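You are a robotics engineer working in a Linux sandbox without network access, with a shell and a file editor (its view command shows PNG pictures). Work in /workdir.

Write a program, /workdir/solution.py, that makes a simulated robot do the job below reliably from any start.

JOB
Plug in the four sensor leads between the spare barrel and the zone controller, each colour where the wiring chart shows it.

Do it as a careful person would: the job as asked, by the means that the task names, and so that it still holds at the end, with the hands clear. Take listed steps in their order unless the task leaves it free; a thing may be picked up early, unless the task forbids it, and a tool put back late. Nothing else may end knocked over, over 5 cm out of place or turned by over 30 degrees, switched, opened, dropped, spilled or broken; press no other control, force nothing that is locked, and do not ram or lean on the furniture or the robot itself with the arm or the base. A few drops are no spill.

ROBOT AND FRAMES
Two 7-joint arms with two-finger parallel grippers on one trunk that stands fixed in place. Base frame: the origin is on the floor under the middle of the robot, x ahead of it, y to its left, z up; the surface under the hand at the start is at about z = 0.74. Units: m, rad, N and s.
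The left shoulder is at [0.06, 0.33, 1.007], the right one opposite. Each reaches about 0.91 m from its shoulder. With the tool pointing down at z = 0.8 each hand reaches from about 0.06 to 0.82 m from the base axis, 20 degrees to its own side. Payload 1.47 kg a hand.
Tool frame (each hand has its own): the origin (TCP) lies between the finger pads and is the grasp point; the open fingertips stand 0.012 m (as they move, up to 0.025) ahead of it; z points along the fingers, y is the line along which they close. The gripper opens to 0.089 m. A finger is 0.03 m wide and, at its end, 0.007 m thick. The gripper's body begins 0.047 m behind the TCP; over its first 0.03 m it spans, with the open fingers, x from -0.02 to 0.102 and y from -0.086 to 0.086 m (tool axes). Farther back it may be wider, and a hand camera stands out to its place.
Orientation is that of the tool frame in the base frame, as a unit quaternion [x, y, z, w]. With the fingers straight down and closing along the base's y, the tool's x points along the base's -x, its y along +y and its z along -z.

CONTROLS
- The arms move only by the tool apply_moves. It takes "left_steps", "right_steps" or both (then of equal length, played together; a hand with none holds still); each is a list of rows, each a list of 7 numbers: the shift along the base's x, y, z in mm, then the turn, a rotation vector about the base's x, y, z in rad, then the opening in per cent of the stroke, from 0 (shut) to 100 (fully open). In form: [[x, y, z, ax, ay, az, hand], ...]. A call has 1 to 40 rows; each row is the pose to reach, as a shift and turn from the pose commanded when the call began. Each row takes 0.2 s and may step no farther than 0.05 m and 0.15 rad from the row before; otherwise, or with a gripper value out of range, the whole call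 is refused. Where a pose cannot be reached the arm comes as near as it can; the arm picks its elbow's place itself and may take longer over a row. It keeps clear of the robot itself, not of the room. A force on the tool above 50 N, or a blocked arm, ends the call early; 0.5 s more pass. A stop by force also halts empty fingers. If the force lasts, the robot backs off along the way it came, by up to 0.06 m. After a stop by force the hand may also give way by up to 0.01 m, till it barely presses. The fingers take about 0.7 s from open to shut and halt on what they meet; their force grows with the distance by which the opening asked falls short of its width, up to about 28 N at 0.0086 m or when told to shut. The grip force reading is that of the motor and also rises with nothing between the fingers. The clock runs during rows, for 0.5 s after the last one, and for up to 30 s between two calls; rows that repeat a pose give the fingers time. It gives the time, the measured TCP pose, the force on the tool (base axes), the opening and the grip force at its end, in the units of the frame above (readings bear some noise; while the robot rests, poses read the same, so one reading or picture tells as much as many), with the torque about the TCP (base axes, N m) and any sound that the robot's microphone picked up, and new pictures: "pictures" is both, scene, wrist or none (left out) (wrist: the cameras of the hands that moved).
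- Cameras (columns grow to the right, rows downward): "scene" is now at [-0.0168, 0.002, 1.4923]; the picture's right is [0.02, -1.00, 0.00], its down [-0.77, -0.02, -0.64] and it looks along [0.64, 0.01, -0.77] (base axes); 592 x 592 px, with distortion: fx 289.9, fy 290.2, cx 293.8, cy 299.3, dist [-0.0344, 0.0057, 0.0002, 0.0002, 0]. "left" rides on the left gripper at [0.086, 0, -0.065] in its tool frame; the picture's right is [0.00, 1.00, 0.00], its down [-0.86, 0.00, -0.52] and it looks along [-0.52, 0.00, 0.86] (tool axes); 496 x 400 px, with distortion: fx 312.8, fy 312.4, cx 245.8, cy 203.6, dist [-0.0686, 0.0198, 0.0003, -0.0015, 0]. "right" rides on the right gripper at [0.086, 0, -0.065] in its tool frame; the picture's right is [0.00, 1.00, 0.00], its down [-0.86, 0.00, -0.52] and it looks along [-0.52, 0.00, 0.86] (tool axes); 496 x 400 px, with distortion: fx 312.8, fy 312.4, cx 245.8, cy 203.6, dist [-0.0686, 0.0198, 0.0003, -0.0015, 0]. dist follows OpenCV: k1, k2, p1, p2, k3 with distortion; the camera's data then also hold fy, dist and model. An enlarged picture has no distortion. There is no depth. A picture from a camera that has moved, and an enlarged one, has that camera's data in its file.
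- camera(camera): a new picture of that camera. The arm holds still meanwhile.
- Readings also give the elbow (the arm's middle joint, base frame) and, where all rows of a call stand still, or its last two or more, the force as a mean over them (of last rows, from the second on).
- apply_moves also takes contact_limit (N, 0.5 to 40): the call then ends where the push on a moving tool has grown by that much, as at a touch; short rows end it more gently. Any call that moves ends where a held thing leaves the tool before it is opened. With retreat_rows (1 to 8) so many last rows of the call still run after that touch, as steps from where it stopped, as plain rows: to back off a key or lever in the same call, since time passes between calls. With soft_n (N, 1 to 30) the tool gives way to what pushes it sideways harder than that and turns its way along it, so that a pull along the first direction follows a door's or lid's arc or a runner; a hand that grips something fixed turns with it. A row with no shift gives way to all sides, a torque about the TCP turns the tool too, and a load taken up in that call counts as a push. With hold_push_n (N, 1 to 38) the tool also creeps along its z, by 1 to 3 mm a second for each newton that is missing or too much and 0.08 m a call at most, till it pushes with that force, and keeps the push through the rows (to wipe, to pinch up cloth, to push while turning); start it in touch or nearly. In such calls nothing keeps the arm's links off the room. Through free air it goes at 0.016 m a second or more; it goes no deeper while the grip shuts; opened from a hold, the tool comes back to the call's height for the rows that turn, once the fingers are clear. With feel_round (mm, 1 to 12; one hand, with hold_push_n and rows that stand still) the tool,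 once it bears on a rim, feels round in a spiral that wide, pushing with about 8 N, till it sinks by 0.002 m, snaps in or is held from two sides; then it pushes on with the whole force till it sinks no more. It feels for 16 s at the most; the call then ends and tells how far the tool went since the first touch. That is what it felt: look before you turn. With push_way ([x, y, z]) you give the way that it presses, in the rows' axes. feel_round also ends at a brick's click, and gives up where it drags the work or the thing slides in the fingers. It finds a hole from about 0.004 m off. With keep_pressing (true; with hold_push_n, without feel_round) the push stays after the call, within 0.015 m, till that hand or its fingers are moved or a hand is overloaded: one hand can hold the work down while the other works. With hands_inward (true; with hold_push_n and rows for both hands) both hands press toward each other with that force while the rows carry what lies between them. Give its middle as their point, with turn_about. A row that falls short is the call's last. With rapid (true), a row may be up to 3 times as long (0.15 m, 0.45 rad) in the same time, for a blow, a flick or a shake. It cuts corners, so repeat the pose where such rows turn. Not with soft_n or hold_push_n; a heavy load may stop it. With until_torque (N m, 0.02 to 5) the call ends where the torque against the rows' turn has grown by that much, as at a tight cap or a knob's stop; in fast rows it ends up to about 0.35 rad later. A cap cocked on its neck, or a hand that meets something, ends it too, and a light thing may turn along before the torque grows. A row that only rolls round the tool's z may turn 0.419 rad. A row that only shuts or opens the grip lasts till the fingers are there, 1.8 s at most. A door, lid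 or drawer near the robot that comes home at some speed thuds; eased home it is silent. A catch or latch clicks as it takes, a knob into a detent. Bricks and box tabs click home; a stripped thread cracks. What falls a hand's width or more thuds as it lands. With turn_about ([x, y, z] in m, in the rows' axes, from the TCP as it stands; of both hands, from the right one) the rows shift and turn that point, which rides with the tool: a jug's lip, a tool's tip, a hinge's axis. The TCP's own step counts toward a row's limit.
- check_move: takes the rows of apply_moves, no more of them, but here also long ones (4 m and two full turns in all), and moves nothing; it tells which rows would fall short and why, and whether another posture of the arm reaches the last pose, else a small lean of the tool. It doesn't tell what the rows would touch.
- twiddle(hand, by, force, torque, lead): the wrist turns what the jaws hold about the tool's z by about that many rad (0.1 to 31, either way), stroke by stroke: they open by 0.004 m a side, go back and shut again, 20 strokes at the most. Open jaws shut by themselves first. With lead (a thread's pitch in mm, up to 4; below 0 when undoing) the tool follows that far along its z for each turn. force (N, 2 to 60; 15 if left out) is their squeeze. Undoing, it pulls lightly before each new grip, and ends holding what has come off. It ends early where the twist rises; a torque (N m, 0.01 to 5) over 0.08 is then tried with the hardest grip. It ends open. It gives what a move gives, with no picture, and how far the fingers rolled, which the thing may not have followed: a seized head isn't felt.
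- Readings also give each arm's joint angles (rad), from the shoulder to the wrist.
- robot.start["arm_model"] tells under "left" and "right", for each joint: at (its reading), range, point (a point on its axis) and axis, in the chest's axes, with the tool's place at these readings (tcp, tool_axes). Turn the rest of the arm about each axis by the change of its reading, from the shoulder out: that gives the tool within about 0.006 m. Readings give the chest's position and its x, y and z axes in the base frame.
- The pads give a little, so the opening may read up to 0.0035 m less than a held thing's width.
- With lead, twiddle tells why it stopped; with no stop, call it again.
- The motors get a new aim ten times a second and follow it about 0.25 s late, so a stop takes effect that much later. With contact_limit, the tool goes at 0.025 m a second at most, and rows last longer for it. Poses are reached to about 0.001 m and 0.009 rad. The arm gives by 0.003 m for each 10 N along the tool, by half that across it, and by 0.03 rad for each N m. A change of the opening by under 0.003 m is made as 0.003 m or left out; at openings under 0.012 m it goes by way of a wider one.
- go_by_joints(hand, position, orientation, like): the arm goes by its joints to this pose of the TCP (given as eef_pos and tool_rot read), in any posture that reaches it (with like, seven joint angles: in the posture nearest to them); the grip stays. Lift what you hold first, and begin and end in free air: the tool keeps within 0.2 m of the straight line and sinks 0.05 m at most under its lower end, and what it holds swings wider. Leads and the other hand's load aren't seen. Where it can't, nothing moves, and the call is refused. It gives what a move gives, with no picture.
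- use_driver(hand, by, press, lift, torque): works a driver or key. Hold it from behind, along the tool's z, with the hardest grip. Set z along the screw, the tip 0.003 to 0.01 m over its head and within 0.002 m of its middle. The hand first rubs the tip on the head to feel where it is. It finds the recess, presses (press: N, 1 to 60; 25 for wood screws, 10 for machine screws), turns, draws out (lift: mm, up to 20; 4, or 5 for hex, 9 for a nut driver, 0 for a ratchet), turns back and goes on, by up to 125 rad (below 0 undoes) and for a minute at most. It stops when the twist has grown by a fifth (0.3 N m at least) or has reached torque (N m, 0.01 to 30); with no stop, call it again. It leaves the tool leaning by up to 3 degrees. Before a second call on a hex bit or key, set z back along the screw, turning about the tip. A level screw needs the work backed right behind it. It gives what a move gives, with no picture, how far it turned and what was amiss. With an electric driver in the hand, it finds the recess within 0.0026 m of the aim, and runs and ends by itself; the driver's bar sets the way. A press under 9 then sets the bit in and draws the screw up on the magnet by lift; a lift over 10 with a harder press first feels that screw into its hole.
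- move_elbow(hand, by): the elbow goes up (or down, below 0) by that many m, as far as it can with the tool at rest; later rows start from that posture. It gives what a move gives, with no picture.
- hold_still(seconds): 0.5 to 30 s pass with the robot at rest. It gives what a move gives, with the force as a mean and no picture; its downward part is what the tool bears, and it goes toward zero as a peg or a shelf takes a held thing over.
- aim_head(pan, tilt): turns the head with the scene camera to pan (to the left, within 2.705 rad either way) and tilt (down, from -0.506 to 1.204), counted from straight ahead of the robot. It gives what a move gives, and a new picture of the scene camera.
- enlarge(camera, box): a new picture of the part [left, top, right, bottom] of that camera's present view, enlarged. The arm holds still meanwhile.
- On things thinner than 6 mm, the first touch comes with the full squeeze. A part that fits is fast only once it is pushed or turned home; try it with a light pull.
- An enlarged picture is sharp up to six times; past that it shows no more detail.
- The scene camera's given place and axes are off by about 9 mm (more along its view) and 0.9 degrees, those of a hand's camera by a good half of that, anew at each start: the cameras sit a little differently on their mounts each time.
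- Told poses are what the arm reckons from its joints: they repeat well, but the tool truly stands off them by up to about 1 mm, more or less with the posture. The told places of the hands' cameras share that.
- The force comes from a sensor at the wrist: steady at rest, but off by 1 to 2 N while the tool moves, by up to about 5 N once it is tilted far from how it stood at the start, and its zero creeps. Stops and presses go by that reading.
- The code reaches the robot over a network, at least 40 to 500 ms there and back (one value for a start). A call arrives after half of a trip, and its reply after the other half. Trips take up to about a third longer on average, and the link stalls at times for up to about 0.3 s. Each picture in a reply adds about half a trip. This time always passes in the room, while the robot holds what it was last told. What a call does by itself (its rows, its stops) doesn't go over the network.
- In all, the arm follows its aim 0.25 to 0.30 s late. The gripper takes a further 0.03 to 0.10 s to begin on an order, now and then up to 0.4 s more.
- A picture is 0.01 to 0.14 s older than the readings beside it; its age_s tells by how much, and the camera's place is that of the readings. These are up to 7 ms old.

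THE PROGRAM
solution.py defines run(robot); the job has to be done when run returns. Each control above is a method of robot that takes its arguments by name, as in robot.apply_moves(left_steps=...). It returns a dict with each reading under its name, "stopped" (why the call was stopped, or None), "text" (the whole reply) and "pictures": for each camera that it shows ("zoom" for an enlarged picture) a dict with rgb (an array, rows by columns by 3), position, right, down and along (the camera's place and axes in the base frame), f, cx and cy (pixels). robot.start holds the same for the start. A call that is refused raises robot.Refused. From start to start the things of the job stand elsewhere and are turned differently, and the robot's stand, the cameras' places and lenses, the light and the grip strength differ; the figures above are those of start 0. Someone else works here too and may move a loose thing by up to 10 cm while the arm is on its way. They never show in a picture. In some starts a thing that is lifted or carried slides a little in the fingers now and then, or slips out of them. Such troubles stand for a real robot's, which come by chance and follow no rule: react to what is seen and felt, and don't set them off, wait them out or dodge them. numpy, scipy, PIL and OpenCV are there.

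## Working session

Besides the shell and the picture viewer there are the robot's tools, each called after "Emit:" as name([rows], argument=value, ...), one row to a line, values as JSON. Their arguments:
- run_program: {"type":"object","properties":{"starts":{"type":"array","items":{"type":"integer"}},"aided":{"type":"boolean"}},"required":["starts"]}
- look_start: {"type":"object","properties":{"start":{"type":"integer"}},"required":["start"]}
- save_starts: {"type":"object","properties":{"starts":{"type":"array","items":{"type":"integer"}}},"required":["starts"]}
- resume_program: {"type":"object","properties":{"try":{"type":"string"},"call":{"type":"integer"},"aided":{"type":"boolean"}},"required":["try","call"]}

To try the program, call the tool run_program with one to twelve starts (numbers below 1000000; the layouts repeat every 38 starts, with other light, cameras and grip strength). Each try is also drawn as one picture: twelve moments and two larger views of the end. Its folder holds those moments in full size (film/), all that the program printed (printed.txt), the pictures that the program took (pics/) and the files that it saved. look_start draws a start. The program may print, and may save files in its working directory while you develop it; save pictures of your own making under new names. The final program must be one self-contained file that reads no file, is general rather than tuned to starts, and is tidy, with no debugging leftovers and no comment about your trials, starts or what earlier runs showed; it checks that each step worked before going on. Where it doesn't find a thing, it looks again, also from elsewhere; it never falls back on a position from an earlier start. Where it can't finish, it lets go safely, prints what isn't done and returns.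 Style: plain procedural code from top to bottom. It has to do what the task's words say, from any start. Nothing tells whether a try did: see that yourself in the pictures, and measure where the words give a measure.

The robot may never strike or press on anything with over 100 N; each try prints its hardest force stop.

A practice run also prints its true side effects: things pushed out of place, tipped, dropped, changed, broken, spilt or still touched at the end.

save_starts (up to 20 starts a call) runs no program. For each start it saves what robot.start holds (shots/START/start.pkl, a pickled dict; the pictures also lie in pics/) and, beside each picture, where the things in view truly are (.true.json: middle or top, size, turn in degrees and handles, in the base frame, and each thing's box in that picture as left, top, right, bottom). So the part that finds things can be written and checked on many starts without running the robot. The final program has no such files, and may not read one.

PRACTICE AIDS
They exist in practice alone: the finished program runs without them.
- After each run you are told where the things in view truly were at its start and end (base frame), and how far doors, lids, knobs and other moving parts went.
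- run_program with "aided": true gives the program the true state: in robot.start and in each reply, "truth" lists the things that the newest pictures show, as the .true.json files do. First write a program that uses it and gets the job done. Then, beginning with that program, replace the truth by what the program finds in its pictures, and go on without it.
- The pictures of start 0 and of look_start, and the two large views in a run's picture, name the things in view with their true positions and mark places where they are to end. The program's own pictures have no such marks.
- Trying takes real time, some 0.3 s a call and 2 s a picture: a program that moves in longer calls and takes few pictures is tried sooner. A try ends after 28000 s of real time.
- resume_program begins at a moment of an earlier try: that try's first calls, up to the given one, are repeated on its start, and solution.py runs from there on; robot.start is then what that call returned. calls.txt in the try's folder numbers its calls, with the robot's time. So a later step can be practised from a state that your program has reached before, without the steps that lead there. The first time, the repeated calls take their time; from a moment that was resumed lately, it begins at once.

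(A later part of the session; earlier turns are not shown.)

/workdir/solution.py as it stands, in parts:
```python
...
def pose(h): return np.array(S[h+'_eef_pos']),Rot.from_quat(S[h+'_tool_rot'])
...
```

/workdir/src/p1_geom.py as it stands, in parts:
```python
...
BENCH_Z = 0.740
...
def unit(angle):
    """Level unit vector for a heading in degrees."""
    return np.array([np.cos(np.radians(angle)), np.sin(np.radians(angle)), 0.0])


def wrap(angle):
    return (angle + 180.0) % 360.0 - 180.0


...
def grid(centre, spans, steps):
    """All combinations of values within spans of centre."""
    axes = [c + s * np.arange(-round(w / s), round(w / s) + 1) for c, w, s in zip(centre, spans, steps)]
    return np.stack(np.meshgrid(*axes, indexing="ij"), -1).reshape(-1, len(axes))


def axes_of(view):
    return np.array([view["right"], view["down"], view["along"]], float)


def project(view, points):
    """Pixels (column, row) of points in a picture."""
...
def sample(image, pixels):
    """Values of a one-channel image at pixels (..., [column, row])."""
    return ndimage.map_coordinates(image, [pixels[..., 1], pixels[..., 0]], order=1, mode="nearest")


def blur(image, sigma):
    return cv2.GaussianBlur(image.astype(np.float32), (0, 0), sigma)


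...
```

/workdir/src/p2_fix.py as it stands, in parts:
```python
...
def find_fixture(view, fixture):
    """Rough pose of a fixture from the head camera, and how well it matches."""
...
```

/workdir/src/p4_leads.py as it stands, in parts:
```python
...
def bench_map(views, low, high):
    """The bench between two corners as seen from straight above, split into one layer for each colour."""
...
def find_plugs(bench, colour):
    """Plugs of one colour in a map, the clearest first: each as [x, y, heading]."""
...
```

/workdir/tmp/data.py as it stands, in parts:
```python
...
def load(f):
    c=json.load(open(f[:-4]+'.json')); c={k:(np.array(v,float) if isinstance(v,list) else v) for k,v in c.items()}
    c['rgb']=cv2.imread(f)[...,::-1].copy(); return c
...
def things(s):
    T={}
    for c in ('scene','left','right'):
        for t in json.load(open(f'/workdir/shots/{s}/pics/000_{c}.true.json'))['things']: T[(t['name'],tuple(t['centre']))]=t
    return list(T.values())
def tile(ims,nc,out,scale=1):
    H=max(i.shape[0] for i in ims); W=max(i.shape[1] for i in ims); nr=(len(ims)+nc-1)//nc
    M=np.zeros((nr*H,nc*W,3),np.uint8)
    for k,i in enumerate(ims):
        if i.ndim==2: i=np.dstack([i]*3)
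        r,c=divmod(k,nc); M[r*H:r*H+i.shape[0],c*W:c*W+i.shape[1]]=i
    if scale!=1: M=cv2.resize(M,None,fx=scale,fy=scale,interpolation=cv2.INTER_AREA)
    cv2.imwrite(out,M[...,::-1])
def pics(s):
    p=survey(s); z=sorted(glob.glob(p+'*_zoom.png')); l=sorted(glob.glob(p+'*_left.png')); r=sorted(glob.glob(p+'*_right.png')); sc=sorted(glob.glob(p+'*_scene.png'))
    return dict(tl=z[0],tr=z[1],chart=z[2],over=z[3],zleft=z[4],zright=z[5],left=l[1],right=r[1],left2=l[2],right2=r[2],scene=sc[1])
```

View /workdir/tmp/a.png

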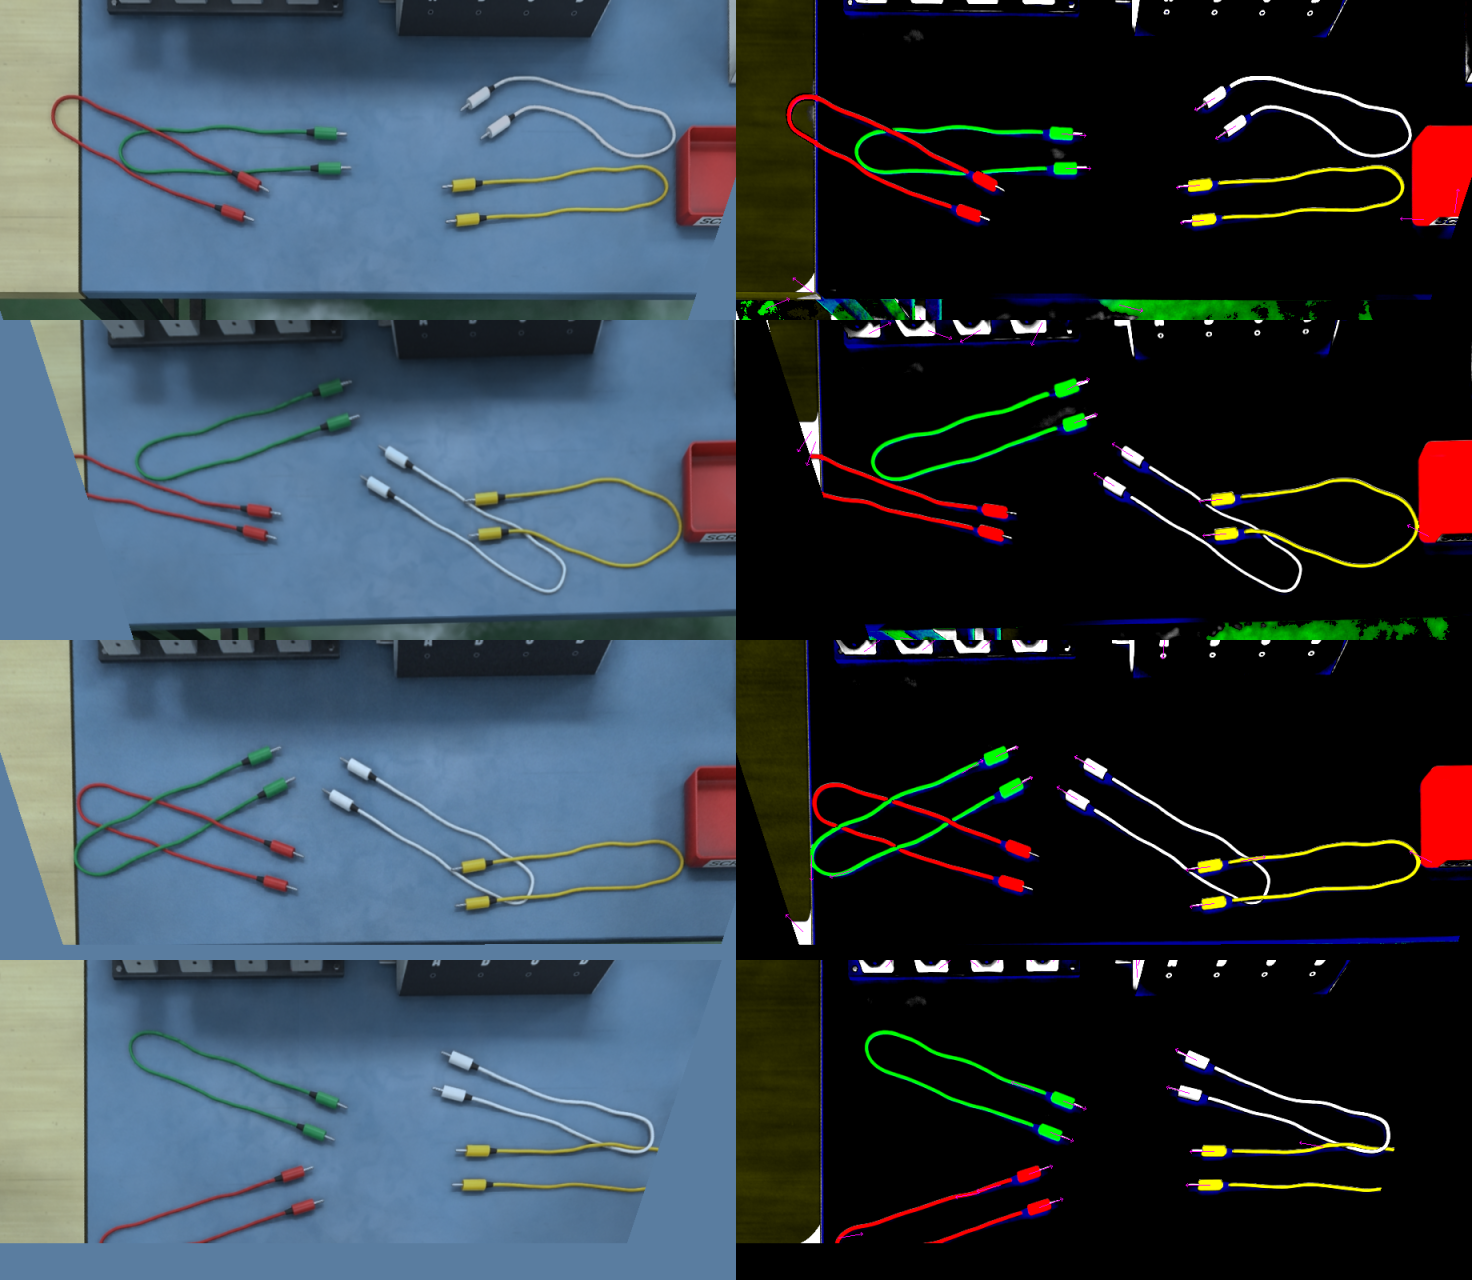

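```bash
cd /workdir/tmp; python - <<'EOF'
import pickle,numpy as np
from scipy.spatial.transform import Rotation as R
np.set_printoptions(precision=4,suppress=True)
for h in ('left','right'):
    T=[];A=[];F=[]
    for s in range(38):
        S=pickle.load(open(f'../shots/{s}/start.pkl','rb')); c=S['pictures'][h]; r=R.from_quat(S[h+'_tool_rot']).as_matrix()
        T.append(r.T@(c['position']-S[h+'_eef_pos'])); A.append(np.array([c['right'],c['down'],c['along']])@r); F.append([c['f'],c['cx'],c['cy']])
    print(h,np.mean(T,0),np.std(T,0),np.mean(A,0),np.std(A,0).max(),np.mean(F,0),np.std(F,0))
print(np.std([pickle.load(open(f'../shots/{s}/start.pkl','rb'))['chest position'] for s in range(38)],0))
from data import *
print(sorted(set(round(t['foot_top_z'][0],3) for s in range(38) for t in things(s) if 'plug' in t['name'])))
EOF
```

```text
left [ 0.0864  0.     -0.065 ] [0.0004 0.0004 0.0002] [[-0.0005  1.      0.0001]
 [-0.8559 -0.0003 -0.5172]
 [-0.5172 -0.0003  0.8559]] 0.0009589268795340367 [312.8 245.8 203.6] [0. 0. 0.]
right [ 0.0863  0.     -0.0638] [0.0005 0.0006 0.0003] [[-0.0002  1.     -0.    ]
 [-0.856  -0.0002 -0.517 ]
 [-0.517  -0.0001  0.856 ]] 0.0010163359325680483 [312.8 245.8 203.6] [0. 0. 0.]
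[0.0001 0.0001 0.0001]
[0.737, 0.738, 0.739, 0.74]
```

```bash
cd /workdir/src; cat > p3_cal.py <<'EOF'
# ---------------------------------------------------------------- hand cameras

def corrected(view, error):
    """The picture with its camera shifted and turned by a mounting error, given in the camera's axes."""
    axes = axes_of(view)
    right, down, along = Rotation.from_rotvec(error[3:6]).as_matrix() @ axes
    return dict(view, position=view["position"] + error[:3] @ axes, right=right, down=down, along=along)


def finger_outline(opening):
    """Points on the fingers' edges in the tool frame, each with the way along its edge and the way off the finger."""
    half, tip = opening / 2, 0.012 if opening > 0.06 else 0.0249
    edges = [((0.0149, half + 0.0071, tip - 0.015), (0.0149, half + 0.0071, tip - 0.002), (0, 1, 0)),
             ((0.0149, half + 0.003, tip), (0.0149, half + 0.006, tip), (0, 0, 1)),
             ((0.011, half + 0.0003, tip - 0.0011), (-0.011, half + 0.0003, tip - 0.0011), (0, -1, 0)),
             ((-0.0155, half + 0.0003, tip - 0.005), (-0.0155, half + 0.0003, tip - 0.028), (0, -1, 0))]
    if opening < 0.06:
        edges.append(((0.0149, half + 0.0085, tip - 0.0174), (0.0149, half + 0.0105, tip - 0.0174), (0, 0, 1)))
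    rows = [np.array([a + share * (b - a), (b - a) / np.linalg.norm(b - a), off]) * [1, side, 1]
            for a, b, off in np.array(edges) for side in (1, -1) for share in np.linspace(0, 1, 9)]
    return np.moveaxis(np.array(rows), 1, 0)


def outline_in_picture(view, outline):
    """Pixels of an outline, and for each the direction that leads off the finger."""
    points, along, off = outline
    pixels = project(view, points)
    across = (project(view, points + 0.001 * along) - pixels)[:, ::-1] * [1, -1]
    across /= np.linalg.norm(across, axis=1, keepdims=True)
    return pixels, across * np.sign(np.sum(across * (project(view, points + 0.001 * off) - pixels), 1))[:, None]


def fit_mount(views, openings):
    """A hand camera's mounting error from pictures of its own fingers (camera places in the tool frame)."""
    greys = [blur(view["rgb"].max(2), 0.6) for view in views]
    outlines = [finger_outline(opening) for opening in openings]
    shifts = grid((0, 0, 0), (0.018,) * 3, (0.001,) * 3)
    contrast = 0
    for view, grey, outline in zip(views, greys, outlines):
        outward = 3 * outline_in_picture(view, outline)[1][::2]
        pixels = project(view, outline[0][::2] - shifts[:, None])
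        contrast += np.clip(sample(grey, pixels + outward) - sample(grey, pixels - outward), -50, 50).sum(1)
    error = np.r_[axes_of(views[0]) @ shifts[contrast.argmax()], 0, 0, 0, 0]
    for reach in (6, 4, 3, 2):
        steps, seen = np.arange(-reach, reach + 0.1, 0.25), []
        for view, grey, outline in zip(views, greys, outlines):
            pixels, outward = outline_in_picture(corrected(view, error), outline)
            line = pixels[:, None] + steps[:, None] * outward[:, None]
            rise = sample(grey, line + 0.8 * outward[:, None]) - sample(grey, line - 0.8 * outward[:, None])
            peak = rise.max(1, keepdims=True)
            weight = np.maximum(rise - 0.6 * peak, 0) * (abs(steps - steps[rise.argmax(1), None]) < 2)
            edge = pixels + outward * (weight @ steps / (weight.sum(1) + 1e-9))[:, None]
            seen.append((view, outline[0], edge, outward, (peak[:, 0] > 0.3 * np.median(peak)) & (edge[:, 1] < 395)))

        def misfit(e):                # e[6] is how much blur and glare thin the fingers, in pixels
            gaps = [(np.sum((project(corrected(v, e), p) - edge) * out, 1) - e[6])[good] / 0.4 for v, p, edge, out, good in seen]
            return np.concatenate(gaps + [e / ([0.01] * 3 + [0.007] * 3 + [0.5])])

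        fit = least_squares(misfit, error, loss="cauchy", f_scale=reach * reach / 4, x_scale=[0.001] * 3 + [0.01] * 3 + [0.1])
        error = fit.x
    return error[:6], np.mean(abs(fit.fun) < 1.5)


EOF
cd ../tmp; cat > t_cal.py <<'EOF'
from data import *
import time,sys,pickle
exec(''.join(open(f'../src/{f}.py').read() for f in ('p1_geom','p2_fix','p3_cal','p4_leads')))
R0=np.array([[0,1,0],[-0.8560,0,-0.5170],[-0.5170,0,0.8560]]); T0={'left':np.array([0.0864,0,-0.065]),'right':np.array([0.0863,0,-0.0638])}
out={}
for s in range(24):
    P=pics(s); T=[(x['name'].split()[0],np.array(x['centre'])) for x in things(s) if 'plug' in x['name']]
    for h in ('left','right'):
        vs=[load(P[h]),load(P[h+'2'])]; t=time.time()
        e,q=fit_mount([dict(v,position=T0[h],right=R0[0],down=R0[1],along=R0[2]) for v in vs],[.0888,.0267]); t=time.time()-t
        obs=[]
        for v in vs[:1]:
            c=corrected(v,e); b=bench_map([c],c['position'][:2]+[-.02,-.15],c['position'][:2]+[.25,.15])
            for k in COLOURS:
                for p in find_plugs(b,k):
                    if p[3]<1.2: continue
                    d=[(np.linalg.norm(p[:2]-x[:2]),i) for i,(kk,x) in enumerate(T) if kk==k]
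                    if d and min(d)[0]<.02:
                        X=T[min(d)[1]][1]; obs.append((p,X,c['position']))
        out[s,h]=(e,q,obs)
        print(s,h,(e[:3]*1000).round(1),np.degrees(e[3:]).round(2),round(q,2),round(t,1),[((p[:2]+.001*unit(p[2])[:2]-X[:2])*1000).round(1).tolist() for p,X,_ in obs][:3])
pickle.dump(out,open('cal.pkl','wb'))
D=np.array([np.r_[(p[:2]+.001*unit(p[2])[:2]-X[:2])*1000,X[:2]-c[:2],h=='left'] for (s,h),(e,q,o) in out.items() for p,X,c in o])
print(len(D),D.mean(0),D.std(0)); print(np.degrees(np.mean([v[0][3:] for v in out.values()],0)),np.mean([v[0][:3] for v in out.values()],0))
for k in (0,1): print(np.linalg.lstsq(np.c_[D[:,2:],np.ones(len(D))],D[:,k],rcond=None)[0])
EOF
python t_cal.py | tail -24
```

```text
14 right [3.7 0.8 1.3] [-1.1   0.27 -0.09] 0.76 0.6 []
15 left [-1.6  1.9 -6.2] [-0.41 -0.04 -0.25] 0.7 0.7 [[-0.4, 2.2], [-1.4, 2.2]]
15 right [ 4.8  3.6 -2.3] [-0.87 -0.15 -0.17] 0.71 0.8 [[-1.5, -0.4], [-0.5, -0.4]]
16 left [-1.9  0.4 -1.8] [-1.16 -0.36 -0.06] 0.83 0.7 [[-3.8, 1.4], [-5.4, 2.4], [-8.1, 3.3]]
16 right [7.2 1.7 4.1] [-2.12 -0.33 -0.25] 0.75 0.7 [[-12.0, 0.1], [-15.5, -1.4]]
17 left [ 3.3  4.8 -3.7] [-0.44 -0.13  0.68] 0.65 0.5 [[-1.8, 1.8], [-1.2, 1.3], [-3.5, -0.1]]
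17 right [ 2.3  4.4 11.2] [-0.38 -0.46 -0.04] 0.83 0.5 [[-0.7, -0.8], [-1.1, -0.8]]
18 left [  3.5   0.2 -10.1] [-0.56  0.27 -0.38] 0.77 0.6 [[-0.5, 0.6], [-1.5, 2.1]]
18 right [ 2.9 -0.3 -6.9] [-0.41 -0.05  0.26] 0.84 0.5 [[-1.5, -2.5]]
19 left [ 2.3 -0.7 -3.9] [-1.7  -0.58 -0.36] 0.79 0.5 [[-0.9, 1.3], [-1.4, 1.3], [-5.4, 2.3]]
19 right [-1.2  2.2  4.7] [-2.55  0.35 -0.4 ] 0.84 0.5 [[-6.7, -1.4], [-7.5, -0.9], [-10.0, -1.9]]
20 left [0.1 1.3 8. ] [-1.76 -1.   -0.07] 0.75 0.5 [[-7.1, 1.8], [-6.0, 2.3]]
20 right [3.2 3.  2.6] [-0.51 -0.35 -0.08] 0.85 0.6 [[-3.0, -1.1], [-2.0, -1.1]]
21 left [-2.  -0.5 -3.8] [-0.44  0.05 -0.35] 0.84 0.5 [[-3.2, 0.5]]
21 right [ -0.8  -0.6 -11.6] [-0.93 -0.44  0.28] 0.84 0.5 []
22 left [ 0.5  2.7 -5.3] [-0.12 -0.17  0.66] 0.69 0.6 []
22 right [3.6 3.  1.1] [-0.58  0.44 -0.15] 0.87 0.5 [[-0.7, -4.5], [-2.1, -1.7]]
23 left [-3.1 -0.1 -3.9] [-0.85 -0.33 -0.14] 0.81 0.5 [[-1.6, -1.3]]
23 right [-1.7  2.3  4.6] [-1.26  0.55 -0.01] 0.84 0.7 [[-4.5, -0.2], [-3.5, -1.2], [-4.7, -0.2]]
102 [-4.10086104e+00 -1.95007871e-01  1.53545726e-01 -3.14230226e-03
  5.39215686e-01] [3.79525848 1.70152133 0.05808376 0.08205399 0.49845976]
[-0.9162002  -0.06021827 -0.00175807] [ 0.00032929  0.00185562 -0.00057025]
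[-30.86474235  -7.89891717   0.61654815   0.281015  ]
[-1.48364887 -5.11611114  1.72291995 -0.91230176]
```

```bash
cd /workdir/tmp; cat > t_cal2.py <<'EOF'
from data import *
import time,sys,pickle
exec(''.join(open(f'../src/{f}.py').read() for f in ('p1_geom','p2_fix','p3_cal','p4_leads')))
R0=np.array([[0,1,0],[-0.8560,0,-0.5170],[-0.5170,0,0.8560]]); T0={'left':np.array([0.0864,0,-0.065]),'right':np.array([0.0863,0,-0.0638])}
out=pickle.load(open('cal.pkl','rb'))
# per edge residuals of the outline when the camera is pinned by true plugs
rows=[]
for (s,h),(e,q,obs) in out.items():
    if len(obs)<2: continue
    P=pics(s); vs=[load(P[h]),load(P[h+'2'])]; tv=[dict(v,position=T0[h],right=R0[0],down=R0[1],along=R0[2]) for v in vs]
    c=corrected(vs[0],e); U=np.array([project(c,np.r_[p[:2],PLUG_Z]) for p,X,_ in obs]); XX=np.array([np.r_[X[:2]-.001*unit(p[2])[:2],PLUG_Z] for p,X,_ in obs])
    seen=[]
    for v,op in zip(tv,(.0888,.0267)):
        g=blur(v['rgb'].max(2),.6); o=finger_outline(op); px,ow=outline_in_picture(corrected(v,e),o); st=np.arange(-3,3.1,.25)
        line=px[:,None]+st[:,None]*ow[:,None]; rise=sample(g,line+.8*ow[:,None])-sample(g,line-.8*ow[:,None]); pk=rise.max(1,keepdims=True)
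        w=np.maximum(rise-.6*pk,0)*(abs(st-st[rise.argmax(1),None])<2); ed=px+ow*(w@st/(w.sum(1)+1e-9))[:,None]
        seen.append((v,o[0],ed,ow,(pk[:,0]>.3*np.median(pk))&(ed[:,1]<395)))
    rows.append((vs[0],U,XX,seen,e))
def gaps(r,e,off):
    g=[np.sum((project(corrected(v,e),p)-ed)*ow,1)-e[6] for v,p,ed,ow,ok in r[3]]; return np.concatenate(g)-off,np.concatenate([x[4] for x in r[3]])
off=np.zeros(18*9); E=[np.r_[r[4],0] for r in rows]
for it in range(12):
    G=[]
    for i,r in enumerate(rows):
        def f(e):
            g,ok=gaps(r,e,off); return np.r_[g[ok]/1.0,(project(corrected(r[0],e),r[2])-r[1]).ravel()/1.0,e/([.005]*3+[.005]*3+[.5])]
        E[i]=least_squares(f,E[i],loss='soft_l1',x_scale=[.001]*3+[.01]*3+[.1]).x; g,ok=gaps(r,E[i],0); G.append(np.where(ok,g,np.nan))
    G=np.array(G); m=np.nan_to_num(np.nanmedian(G,0)).reshape(9,2,9); m=(m+m[:,::-1])/2; off=off+2.0*(m.ravel()-off) if it<10 else m.ravel()
    print(it,np.degrees(np.mean(E,0)[3:6]).round(2),np.degrees(np.std(E,0)[3:6]).round(2),(np.mean(E,0)[:3]*1000).round(1),np.mean(E,0)[6].round(2))
np.set_printoptions(precision=2,suppress=True,linewidth=150)
print(m[:,0]); print(np.nanmedian(abs(G-off),0).reshape(9,18).mean(1), np.isnan(G).mean(0).reshape(9,18).mean(1))
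EOF
python t_cal2.py 2>&1 | grep -v Warn
```

```text
0 [-0.01 -0.05 -0.03] [0.36 0.28 0.27] [0.6 0.2 0.2] -0.64
1 [ 0.17 -0.03 -0.03] [0.39 0.27 0.26] [ 0.6 -0.   0.3] -0.48
2 [ 0.05 -0.05 -0.03] [0.38 0.28 0.27] [0.6 0.2 0.1] -0.49
3 [ 0.12 -0.03 -0.03] [0.38 0.26 0.27] [0.6 0.1 0.2] -0.39
4 [ 0.07 -0.05 -0.03] [0.38 0.28 0.27] [0.6 0.2 0.1] -0.38
5 [ 0.1  -0.03 -0.03] [0.37 0.26 0.27] [0.6 0.1 0.1] -0.31
6 [ 0.06 -0.05 -0.03] [0.38 0.27 0.27] [0.6 0.2 0.1] -0.29
7 [ 0.09 -0.03 -0.03] [0.37 0.26 0.27] [0.6 0.2 0.1] -0.25
8 [ 0.06 -0.05 -0.03] [0.38 0.27 0.27] [0.6 0.2 0. ] -0.23
9 [ 0.09 -0.03 -0.03] [0.37 0.26 0.27] [0.6 0.2 0. ] -0.2
10 [ 0.06 -0.04 -0.03] [0.38 0.27 0.27] [ 0.6  0.2 -0. ] -0.18
11 [ 0.07 -0.04 -0.03] [0.38 0.26 0.27] [ 0.6  0.2 -0. ] -0.17
[[-1.41 -1.34 -1.3  -1.27 -1.21 -1.18 -1.15 -1.11 -1.08]
 [ 0.18  0.19  0.19  0.21  0.2   0.21  0.19  0.21  0.23]
 [-1.76 -1.69 -1.64 -1.59 -1.53 -1.48 -1.43 -1.38 -1.29]
 [ 0.47  0.46  0.49  0.51  0.5   0.52  0.56  0.61  0.69]
 [-0.3  -0.29 -0.3  -0.28 -0.27 -0.22 -0.21 -0.2  -0.18]
 [ 0.46  0.47  0.46  0.45  0.44  0.45  0.41  0.42  0.42]
 [-0.51 -0.62 -0.63 -0.61 -0.58 -0.57 -0.56 -0.53 -0.45]
 [ 0.04  0.03  0.01  0.01  0.06 -0.01 -0.02 -0.   -0.1 ]
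 [ 0.26  0.25  0.25  0.24  0.25  0.29  0.32  0.35  0.47]]
[0.07 0.27 0.1  0.09 0.13 0.23 0.13 0.1  0.48] [0.   0.   0.05 0.4  0.   0.   0.03 0.44 0.  ]
```

```bash
cd /workdir/tmp; cat >> t_cal2.py <<'EOF'
k=0
for v,op in zip([rows[0][3][0][0]]*2,(.0888,.0267)):
    o=finger_outline(op); px,ow=outline_in_picture(v,o); g=np.sum((project(v,o[0]+.001*o[2])-px)*ow,1).reshape(-1,2,9)[:,0]
    P=o[0].reshape(-1,2,9,3)[:,0]; O=o[2].reshape(-1,2,9,3)[:,0]
    for i in range(len(g)):
        sh=-np.polyval(np.polyfit(range(9),m[k,0]/g[i],1),[0,8]); k+=1
        print(op,(P[i,[0,8]]*1000+O[i,[0,8]]*sh[:,None]-[0,op*500,0]).round(1).tolist(),O[i,0])
EOF
python t_cal2.py 2>&1 | tail -9
```

```text
0.0888 [[14.9, 7.6, -3.0], [14.9, 7.5, 10.0]] [0. 1. 0.]
0.0888 [[14.9, 3.0, 11.9], [14.9, 6.0, 11.9]] [0. 0. 1.]
0.0888 [[11.0, -0.3, 10.9], [-11.0, -0.2, 10.9]] [ 0. -1.  0.]
0.0888 [[-15.5, 0.5, 7.0], [-15.5, 0.5, -16.0]] [ 0. -1.  0.]
0.0267 [[14.9, 7.2, 9.9], [14.9, 7.2, 22.9]] [0. 1. 0.]
0.0267 [[14.9, 3.0, 24.6], [14.9, 6.0, 24.7]] [0. 0. 1.]
0.0267 [[11.0, 0.1, 23.8], [-11.0, 0.1, 23.8]] [ 0. -1.  0.]
0.0267 [[-15.5, 0.3, 19.9], [-15.5, 0.3, -3.1]] [ 0. -1.  0.]
0.0267 [[14.9, 8.5, 7.4], [14.9, 10.5, 7.3]] [0. 0. 1.]
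```

```bash
cd /workdir/src; python - <<'EOF'
s=open('p3_cal.py').read()
a=s.index('def finger_outline'); b=s.index('def outline_in_picture')
s=s[:a]+'''def finger_outline(opening):
    """Points on the fingers' edges in the tool frame, each with the way along its edge and the way off the finger."""
    rows = [np.array([(a + share * (b - a)) / 1000 + [0, opening / 2, 0], (b - a) / np.linalg.norm(b - a), off]) * [1, side, 1]
            for a, b, off in np.array(FINGER_EDGES["wide" if opening > 0.06 else "narrow"])
            for side in (1, -1) for share in np.linspace(0, 1, 9)]
    return np.moveaxis(np.array(rows), 1, 0)


'''+s[b:]
s=s.replace('''def corrected(''','''# A finger's edges: from, to (mm; tool axes, y from the pad's face) and the way off the finger.
FINGER_EDGES = {
    "wide": [((14.9, 7.6, -3.0), (14.9, 7.5, 10.0), (0, 1, 0)), ((14.9, 3.0, 11.9), (14.9, 6.0, 11.9), (0, 0, 1)),
             ((11.0, -0.3, 10.9), (-11.0, -0.2, 10.9), (0, -1, 0)), ((-15.5, 0.5, 7.0), (-15.5, 0.5, -16.0), (0, -1, 0))],
    "narrow": [((14.9, 7.2, 9.9), (14.9, 7.2, 22.9), (0, 1, 0)), ((14.9, 3.0, 24.6), (14.9, 6.0, 24.7), (0, 0, 1)),
               ((11.0, 0.1, 23.8), (-11.0, 0.1, 23.8), (0, -1, 0)), ((-15.5, 0.3, 19.9), (-15.5, 0.3, -3.1), (0, -1, 0)),
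               ((14.9, 8.5, 7.4), (14.9, 10.5, 7.3), (0, 0, 1))]}


def corrected(''',1)
s=s.replace('''[good] / 0.4 for''','''[good] for''').replace('''e / ([0.01] * 3 + [0.007] * 3 + [0.5])''','''e / ([0.01] * 3 + [0.003, 0.005, 0.005] + [0.5])''').replace('f_scale=reach * reach / 4','f_scale=reach * reach / 6').replace('abs(fit.fun) < 1.5','abs(fit.fun) < 0.8')
open('p3_cal.py','w').write(s)
EOF
cd ../tmp; cp cal.pkl cal0.pkl; python t_cal.py | tail -20
```

```text
16 left [-1.9 -1.5 -2.1] [-0.08 -0.35 -0.07] 0.99 0.5 [[0.8, 1.4], [-2.9, 1.8]]
16 right [ 8.6 -0.5  4.2] [-0.82  0.49 -0.06] 0.86 0.6 [[-6.4, -2.5], [-8.4, -3.5]]
17 left [ 3.2  3.1 -4. ] [ 0.55 -0.18  0.71] 0.86 0.5 [[1.2, 2.2], [1.3, 1.2], [0.4, 0.3]]
17 right [ 3.   3.9 10.7] [ 0.09 -0.12 -0.1 ] 0.91 0.5 [[0.6, -1.1], [0.2, -1.1]]
18 left [  3.7  -1.  -10.8] [ 0.02  0.37 -0.37] 0.96 0.6 [[1.1, -0.2], [1.1, 0.8]]
18 right [ 3.  -1.2 -7.6] [0.05 0.03 0.26] 0.99 0.5 [[-0.1, -2.9]]
19 left [ 3.4 -2.6 -4.2] [-0.68 -0.05 -0.37] 0.97 0.5 [[0.8, -0.1], [0.8, -0.6], [-0.2, 0.9]]
19 right [-1.2  0.8  4.6] [-1.62  0.35 -0.41] 0.96 0.6 [[-4.5, -1.4], [-4.2, 0.1], [-5.7, -1.9]]
20 left [ 1.2 -0.5  7.9] [-0.64 -0.38 -0.06] 0.87 0.5 [[-2.1, -1.6], [-2.6, -1.1]]
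20 right [3.6 2.  1.8] [ 0.04 -0.13 -0.11] 0.99 0.5 [[-1.2, -1.2], [-0.7, -1.7]]
21 left [-2.2 -1.4 -4.5] [ 0.03 -0.05 -0.39] 0.95 0.6 [[-0.8, 0.8]]
21 right [ -0.1  -2.4 -12. ] [-0.01 -0.15  0.26] 0.99 0.6 []
22 left [ 0.7  0.9 -5.8] [ 0.8  -0.07  0.64] 0.92 0.5 []
22 right [3.9 2.  0.4] [ 0.03  0.59 -0.12] 0.93 0.7 [[2.5, -4.3], [0.1, -1.4]]
23 left [-3.8 -1.6 -4.3] [-0.01 -0.63 -0.1 ] 0.99 0.5 [[0.3, -0.4], [-0.2, -0.4]]
23 right [-1.8  0.6  4.5] [-0.11  0.51 -0.03] 0.99 0.5 [[-1.0, -0.3], [-1.0, -1.3], [0.3, -0.3]]
99 [-0.81535699 -0.43293278  0.15036207 -0.00453631  0.54545455] [2.97797525 1.37248325 0.05744971 0.08361859 0.4979296 ]
[-0.06200197 -0.00330656 -0.00346437] [ 0.00044103  0.00034649 -0.00097523]
[-12.90419432  -6.20516022   1.124694     0.48332643]
[-3.07716473  3.93342754  2.37375988 -1.24717879]
```

```bash
cd /workdir/tmp; cat > t_cal3.py <<'EOF'
from data import *
import time,sys,pickle
src=''.join(open(f'../src/{f}.py').read() for f in ('p1_geom','p2_fix','p3_cal','p4_leads')); exec(src)
R0=np.array([[0,1,0],[-0.8560,0,-0.5170],[-0.5170,0,0.8560]]); T0={'left':np.array([0.0864,0,-0.065]),'right':np.array([0.0863,0,-0.0638])}
out=pickle.load(open('cal.pkl','rb'))
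for name,rep,n in (('base',[],2),('tight',[('0.003, 0.005, 0.005','0.0003, 0.003, 0.005')],2),('wide',[('0.003, 0.005, 0.005','0.0003, 0.001, 0.005')],1),('none',None,0)):
    s2=src
    for a,b in rep or []: s2=s2.replace(a,b)
    exec(s2); D=[];W=[]
    for (s,h),(e0,q,obs) in out.items():
        if not obs: continue
        P=pics(s); vs=[load(P[h]),load(P[h+'2'])]
        e=fit_mount([dict(v,position=T0[h],right=R0[0],down=R0[1],along=R0[2]) for v in vs][:n],[.0888,.0267][:n])[0] if n else np.zeros(6)
        c0,c=corrected(vs[0],e0),corrected(vs[0],e); d=[]
        for p,X,_ in obs:
            r=(np.r_[p[:2],PLUG_Z]-c0['position'])@axes_of(c0).T@axes_of(c); Q=c['position']+r*(PLUG_Z-c['position'][2])/r[2]
            d.append((Q[:2]+.001*unit(p[2])[:2]-X[:2])*1000)
        D.append(np.mean(d,0)); W.append((s,h[0],D[-1].round(1).tolist()))
    print(name,np.mean(D,0).round(1),np.std(D,0).round(1),np.median(np.abs(D),0).round(1),[w for w in W if np.abs(w[2]).max()>3.5][:8])
EOF
python t_cal3.py
```

```text
base [-1.  -0.5] [2.9 1.3] [1.3 0.9] [(3, 'l', [-6.0, -0.1]), (4, 'r', [-6.9, -2.8]), (5, 'r', [-8.7, -3.1]), (6, 'l', [3.9, 0.7]), (6, 'r', [-3.6, -0.6]), (10, 'r', [-7.3, -2.1]), (11, 'l', [3.7, 0.7]), (16, 'r', [-7.4, -3.0])]
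tight [-0.5 -0.5] [1.6 1.2] [1. 1.] [(6, 'r', [-3.6, -0.9])]
wide [-0.6 -0.4] [1.7 1.2] [1.1 1. ] [(6, 'r', [-3.8, -1.4])]
none [-0.7 -0.6] [4.2 4.1] [2.3 2.5] [(0, 'l', [-7.6, 2.5]), (1, 'l', [-6.0, 1.6]), (1, 'r', [-3.3, -9.5]), (2, 'l', [-8.4, 0.7]), (3, 'l', [3.8, -0.4]), (4, 'l', [7.2, -2.7]), (5, 'l', [-2.5, -4.2]), (5, 'r', [8.4, 1.3])]
```

```bash
cd /workdir/src; cat > p3_cal.py <<'EOF'
# ---------------------------------------------------------------- hand cameras

# Edges of a wide open finger: from, to (mm, tool frame) and the way off the finger.
FINGER_EDGES = [((14.9, 52.0, -3.0), (14.9, 51.9, 10.0), (0, 1, 0)), ((14.9, 47.4, 11.9), (14.9, 50.4, 11.9), (0, 0, 1)),
                ((11.0, 44.1, 10.9), (-11.0, 44.2, 10.9), (0, -1, 0)), ((-15.5, 44.9, 7.0), (-15.5, 44.9, -16.0), (0, -1, 0))]


def corrected(view, error):
    """The picture with its camera shifted and turned by a mounting error, given in the camera's axes."""
    axes = axes_of(view)
    right, down, along = Rotation.from_rotvec(error[3:]).as_matrix() @ axes
    return dict(view, position=view["position"] + error[:3] @ axes, right=right, down=down, along=along)


def fit_mount(view):
    """A hand camera's mounting error from a picture of its open fingers (camera's place in the tool frame).
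    Also gives how clearly the fingers stand out."""
    rows = [np.array([a + share * (b - a), b - a, off]) * [1, side, 1] / 1000
            for a, b, off in np.array(FINGER_EDGES) for side in (1, -1) for share in np.linspace(0, 1, 8)]
    points, along, off = np.moveaxis(np.array(rows), 1, 0)
    pixels = project(view, points)
    across = (project(view, points + 0.1 * along) - pixels)[:, ::-1] * [1, -1]
    across *= np.sign(np.sum(across * (project(view, points + off) - pixels), 1))[:, None]
    across /= np.linalg.norm(across, axis=1, keepdims=True)
    grey, shift, roll = blur(view["rgb"].max(2), 0.8), np.zeros(3), 0.0
    for span, step, rolls, gap in ((0.018, 0.001, [0], 3), (0.003, 0.0005, range(-4, 5), 2), (0.0008, 0.0002, (-0.5, 0, 0.5), 1.2)):
        shifts, best = grid(shift, (span,) * 3, (step,) * 3), (-np.inf,)
        for angle in roll + 0.004 * np.array(rolls):
            pixels = project(corrected(view, np.array([0, 0, 0, 0, 0, angle])), points - shifts[:, None])
            inside = sample(grey, pixels - gap * across)
            rise = sample(grey, pixels + gap * across) - inside
            contrast = (rise / (abs(rise) + 60)).mean(1)
            if contrast.max() > best[0]:
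                best = contrast.max(), shifts[contrast.argmax()], angle
        clearness, shift, roll = best
    return np.r_[axes_of(view) @ shift, 0, 0, roll], clearness


EOF
cd ../tmp; cat > t_cal3.py <<'EOF'
from data import *
import time,sys,pickle
src=''.join(open(f'../src/{f}.py').read() for f in ('p1_geom','p2_fix','p3_cal','p4_leads')); exec(src)
R0=np.array([[0,1,0],[-0.8560,0,-0.5170],[-0.5170,0,0.8560]]); T0={'left':np.array([0.0864,0,-0.065]),'right':np.array([0.0863,0,-0.0638])}
out=pickle.load(open('cal.pkl','rb'))
D=[];W=[];Q_=[]
for (s,h),(e0,q,obs) in out.items():
        if not obs: continue
        P=pics(s); vs=[load(P[h])]
        e,q=fit_mount(dict(vs[0],position=T0[h],right=R0[0],down=R0[1],along=R0[2])); Q_.append(round(float(q),2))
        c0,c=corrected(vs[0],e0),corrected(vs[0],e); d=[]
        for p,X,_ in obs:
            r=(np.r_[p[:2],PLUG_Z]-c0['position'])@axes_of(c0).T@axes_of(c); Q=c['position']+r*(PLUG_Z-c['position'][2])/r[2]
            d.append((Q[:2]+.001*unit(p[2])[:2]-X[:2])*1000)
        D.append(np.mean(d,0)); W.append((s,h[0],D[-1].round(1).tolist(),Q_[-1]))
print(np.mean(D,0).round(1),np.std(D,0).round(1),np.median(np.abs(D),0).round(1),[w for w in W if np.abs(w[2]).max()>3.2][:8]); print(sorted(Q_))
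EOF
python t_cal3.py
```

```text
[-0.4 -0.4] [1.7 1.2] [1. 1.] [(1, 'l', [-3.5, -0.3], 0.61), (1, 'r', [-3.5, -2.4], 0.6), (6, 'r', [-3.5, -1.3], 0.5), (13, 'r', [-3.3, -1.1], 0.53)]
[0.43, 0.44, 0.45, 0.45, 0.46, 0.46, 0.47, 0.48, 0.49, 0.49, 0.49, 0.5, 0.5, 0.51, 0.51, 0.52, 0.52, 0.52, 0.52, 0.53, 0.53, 0.53, 0.54, 0.54, 0.54, 0.54, 0.56, 0.56, 0.56, 0.56, 0.56, 0.57, 0.57, 0.58, 0.58, 0.59, 0.6, 0.6, 0.6, 0.6, 0.6, 0.61, 0.62, 0.63]
```

```bash
cd /workdir/src; cat > p5_move.py <<'EOF'
# ---------------------------------------------------------------- moving and looking

HANDS = {"barrel": "left", "controller": "right"}
SIDE = {"left": 1.0, "right": -1.0}
arms = {}        # for each hand: the commanded position, yaw, lean, rotation and grip, and its camera's error
latest = {}      # the last readings


def tool_rotation(yaw, lean):
    """Fingers down, camera behind as seen along yaw; lean tips the fingers forward (degrees)."""
    return Rotation.from_euler("ZY", [yaw, 180.0 - lean], degrees=True)


def take_readings(hand):
    """Goes on from where the hand is measured to be, as the robot does after a stop."""
    arm = arms[hand]
    arm["position"] = np.array(latest[hand + "_eef_pos"], float)
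    arm["rotation"] = Rotation.from_quat(latest[hand + "_tool_rot"])
    yaw, pitch, _ = (arm["rotation"] * tool_rotation(0, 0).inv()).as_euler("ZYX", degrees=True)
    arm["yaw"], arm["lean"] = arm["yaw"] + wrap(yaw - arm["yaw"]), -pitch


def rows_along(hand, poses, grip):
    arm = arms[hand]
    return [[*(1000 * (pose[:3] - arm["position"])).tolist(),
             *(tool_rotation(*pose[3:]) * arm["rotation"].inv()).as_rotvec().tolist(), float(grip)] for pose in poses]


def move(robot, hand, position=None, yaw=None, lean=None, grip=None, step=0.035, settle=0, **options):
    """Moves a hand in a straight line; what isn't given stays. Tells whether the move ran to its end."""
    arm = arms[hand]
    start = np.r_[arm["position"], arm["yaw"], arm["lean"]]
    goal = np.r_[start[:3] if position is None else position, start[3] if yaw is None else yaw, start[4] if lean is None else lean]
    arm["grip"] = arm["grip"] if grip is None else grip
    count = int(max(np.linalg.norm(goal[:3] - start[:3]) / step, np.linalg.norm(goal[3:] - start[3:]) / 7.0)) + 1
    path = np.r_[np.linspace(start, goal, count + 1)[1:], np.tile(goal, (settle, 1))]
    for poses in np.array_split(path, max(len(path) // 40, int(abs(goal[3] - start[3]) // 160)) + 1):
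        latest.update(robot.apply_moves(**{hand + "_steps": rows_along(hand, poses, arm["grip"])}, **options))
        arm.update(position=poses[-1, :3], yaw=poses[-1, 3], lean=poses[-1, 4], rotation=tool_rotation(*poses[-1, 3:]))
        if latest["stopped"]:
            take_readings(hand)
            return False
    return True


def hand_view(robot, hand):
    return corrected(robot.camera(camera=hand)["pictures"][hand], arms[hand]["error"])


def park(robot, hand):
    """Takes a hand up and aside, out of the head camera's way."""
    arm = arms[hand]
    if arm["position"][2] < BENCH_Z + 0.15:
        move(robot, hand, [*arm["position"][:2], BENCH_Z + 0.15])
    move(robot, hand, [0.30, 0.46 * SIDE[hand], BENCH_Z + 0.31], yaw=0.0, lean=0.0)


def calibrate(robot, hand, position):
    """Finds how the hand's camera truly sits, from its open fingers against the bench."""
    move(robot, hand, position, yaw=0.0, lean=0.0, grip=100, settle=4)
    view = robot.camera(camera=hand)["pictures"][hand]
    to_tool = Rotation.from_quat(latest[hand + "_tool_rot"]).inv()
    right, down, along = to_tool.apply(axes_of(view))
    arms[hand]["error"], clearness = fit_mount(
        dict(view, position=to_tool.apply(view["position"] - latest[hand + "_eef_pos"]), right=right, down=down, along=along))
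    return clearness


EOF
cat > dev_a.py <<'EOF'
import pickle
def init(robot):
    latest.update(robot.start)
    for h in SIDE:
        arms[h]={'yaw':0.0,'grip':100,'error':np.zeros(6)}; take_readings(h)
def extra(r): return [l[:260] for l in r['text'].split('\n') if not l.startswith(('left_','right_','time','chest','head'))]
EOF
cat p1_geom.py p2_fix.py p3_cal.py p4_leads.py p5_move.py dev_a.py - > ../solution.py <<'EOF'
def run(robot):
    init(robot)
    for h in SIDE: park(robot,h)
    v=robot.aim_head(pan=0,tilt=0.95)['pictures']['scene']
    C,_=find_fixture(v,'controller'); B=C+[.028,.35,0]; out={}
    for h,F in (('left',B),('right',C)):
        print(calibrate(robot,h,[F[0]-.24,F[1],.83]),arms[h]['error'].round(4))
        for k,(dx,dy,z,lean) in enumerate(((-.107,0,.898,20),(-.09,0,.83,30),(-.03,0,.92,0),(-.07,-.05*SIDE[h],.86,10))):
            move(robot,h,[F[0]+dx,F[1]+dy,z],lean=lean,settle=4); out[h,k]=hand_view(robot,h)
        park(robot,h)
    pickle.dump(out,open('views.pkl','wb'))
    h='right'
    move(robot,h,[.55,0,.87],lean=6)
    r=robot.check_move(right_steps=rows_along(h,np.array([[.55,0,.87,y,6] for y in (20,30,40,50,60,70,80,90)]),100)); print(r.keys(),r['text'])
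    r=robot.check_move(right_steps=rows_along(h,np.array([[.55,0,.87,y,6] for y in (-90,-170,-250,-300,-330,-345)]),100)); print(r['text'])
    print(move(robot,h,[.60,.22,.89]),latest['right_eef_pos'],latest['right_tool_rot'],extra(latest))
    print(move(robot,h,[.55,0,.87],settle=3),latest['right_eef_pos'],extra(latest))
    print(move(robot,h,yaw=80,settle=3),latest['right_eef_pos'],latest['right_tool_rot'],latest['right_elbow'],extra(latest))
    print(move(robot,h,yaw=-330,settle=3),latest['right_eef_pos'],latest['right_tool_rot'],latest['right_elbow'],extra(latest))
    print(move(robot,h,yaw=0,settle=3),latest['right_eef_pos'],latest['right_tool_rot'],latest['right_elbow'],extra(latest))
EOF
```

```text
(no output)
```

Emit:
run_program(starts=[0], aided=true)

```text
start 0: the program ran to its end; ended at 92 s after 39 calls; force stops 0; side effects: none; picture: runs/012_start0/film.png
truly, at the start (base frame, m): red sensor lead middle [0.45, 0.225, 0.743]; red sensor plug middle [0.425, 0.077, 0.746], turned 120.0 degrees; red sensor plug middle [0.469, 0.076, 0.746], turned 176.0 degrees; yellow sensor lead middle [0.432, -0.174, 0.743]; yellow sensor plug middle [0.428, -0.025, 0.746], turned 169.0 degrees; yellow sensor plug middle [0.472, -0.03, 0.746], turned 168.0 degrees; green sensor lead middle [0.64, 0.283, 0.743]; green sensor plug middle [0.595, 0.148, 0.746], turned 117.0 degrees; green sensor plug middle [0.635, 0.131, 0.746], turned 68.0 degrees; white sensor lead middle [0.569, -0.123, 0.743]; white sensor plug middle [0.512, 0.015, 0.746], turned -177.0 degrees; white sensor plug middle [0.555, 0.026, 0.746], turned 30.0 degrees
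truly, at the end (base frame, m): red sensor lead middle [0.45, 0.225, 0.743]; red sensor plug middle [0.425, 0.077, 0.746], turned 120.0 degrees; red sensor plug middle [0.469, 0.076, 0.746], turned 176.0 degrees; yellow sensor lead middle [0.432, -0.174, 0.743]; yellow sensor plug middle [0.428, -0.025, 0.746], turned 169.0 degrees; yellow sensor plug middle [0.472, -0.03, 0.746], turned 168.0 degrees; green sensor lead middle [0.64, 0.283, 0.743]; green sensor plug middle [0.595, 0.148, 0.746], turned 117.0 degrees; green sensor plug middle [0.635, 0.131, 0.746], turned 68.0 degrees; white sensor lead middle [0.569, -0.123, 0.743]; white sensor plug middle [0.512, 0.015, 0.746], turned -177.0 degrees; white sensor plug middle [0.555, 0.026, 0.746], turned 30.0 degrees; red scrap tray middle [0.475, -0.432, 0.755], turned -90.0 degrees; empty spool middle [0.948, 0.03, 0.791], turned -90.0 degrees; red tape gun middle [0.539, 0.662, 0.769], turned 5.0 degrees
0.5918512 [-0.0007  0.0051  0.0054  0.      0.      0.002 ]
0.56837654 [-0.0038  0.0042 -0.0059  0.      0.     -0.002 ]
dict_keys(['stopped', 'text', 'right hand would fall short', 'truth', 'pictures']) right hand would fall short: row 7, 8 (row 7: joint 7 at its end (1 is at the shoulder); short by 0.0 m and 0.192 rad; another posture of the arm reaches the last pose)
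right hand would fall short: row 3, 4 (row 3: joint 7 at its end (1 is at the shoulder); short by 0.0 m and 0.716 rad; another posture of the arm reaches the last pose)
True [0.5895, 0.1728, 0.8858] [0.002, 0.999, -0.002, 0.051] ['right hand out of reach, approached as far as the arm can: row 6 (row 6: the arm is stretched; short by 0.015 m and 0.0 rad)', "right joints allow a turn about the tool's z of: [5.585, -0.524]"]
True [0.5394, -0.0454, 0.8663] ["right joints allow a turn about the tool's z of: [6.283, -0.349]"]
True [0.5383, -0.0452, 0.8649] [-0.56, 0.827, 0.028, 0.043] [0.337, -0.4379, 1.0221] ['right hand out of reach, approached as far as the arm can: row 11 (row 11: joint 7 at its end (1 is at the shoulder); short by 0.0 m and 0.087 rad)', "right joints allow a turn about the tool's z of: [6.109, 0.0]"]
True [0.5394, -0.0455, 0.8661] [-0.158, 0.986, 0.007, 0.051] [0.142, -0.18, 1.25] ["right joints allow a turn about the tool's z of: [0.349, -6.283]"]
True [0.5403, -0.046, 0.8656] [0.102, 0.993, -0.005, 0.051] [0.1929, -0.2588, 1.264] ["right joints allow a turn about the tool's z of: [6.109, -0.873]"]
```

```bash
cd /workdir
cd tmp; python -c "
from data import *
V=pickle.load(open('../runs/012_start0/views.pkl','rb'))
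tile([V[h,k]['rgb'][::-1,::-1] for h in ('left','right') for k in range(4)],3,'a.png')
"
```

```text
(no output)
```

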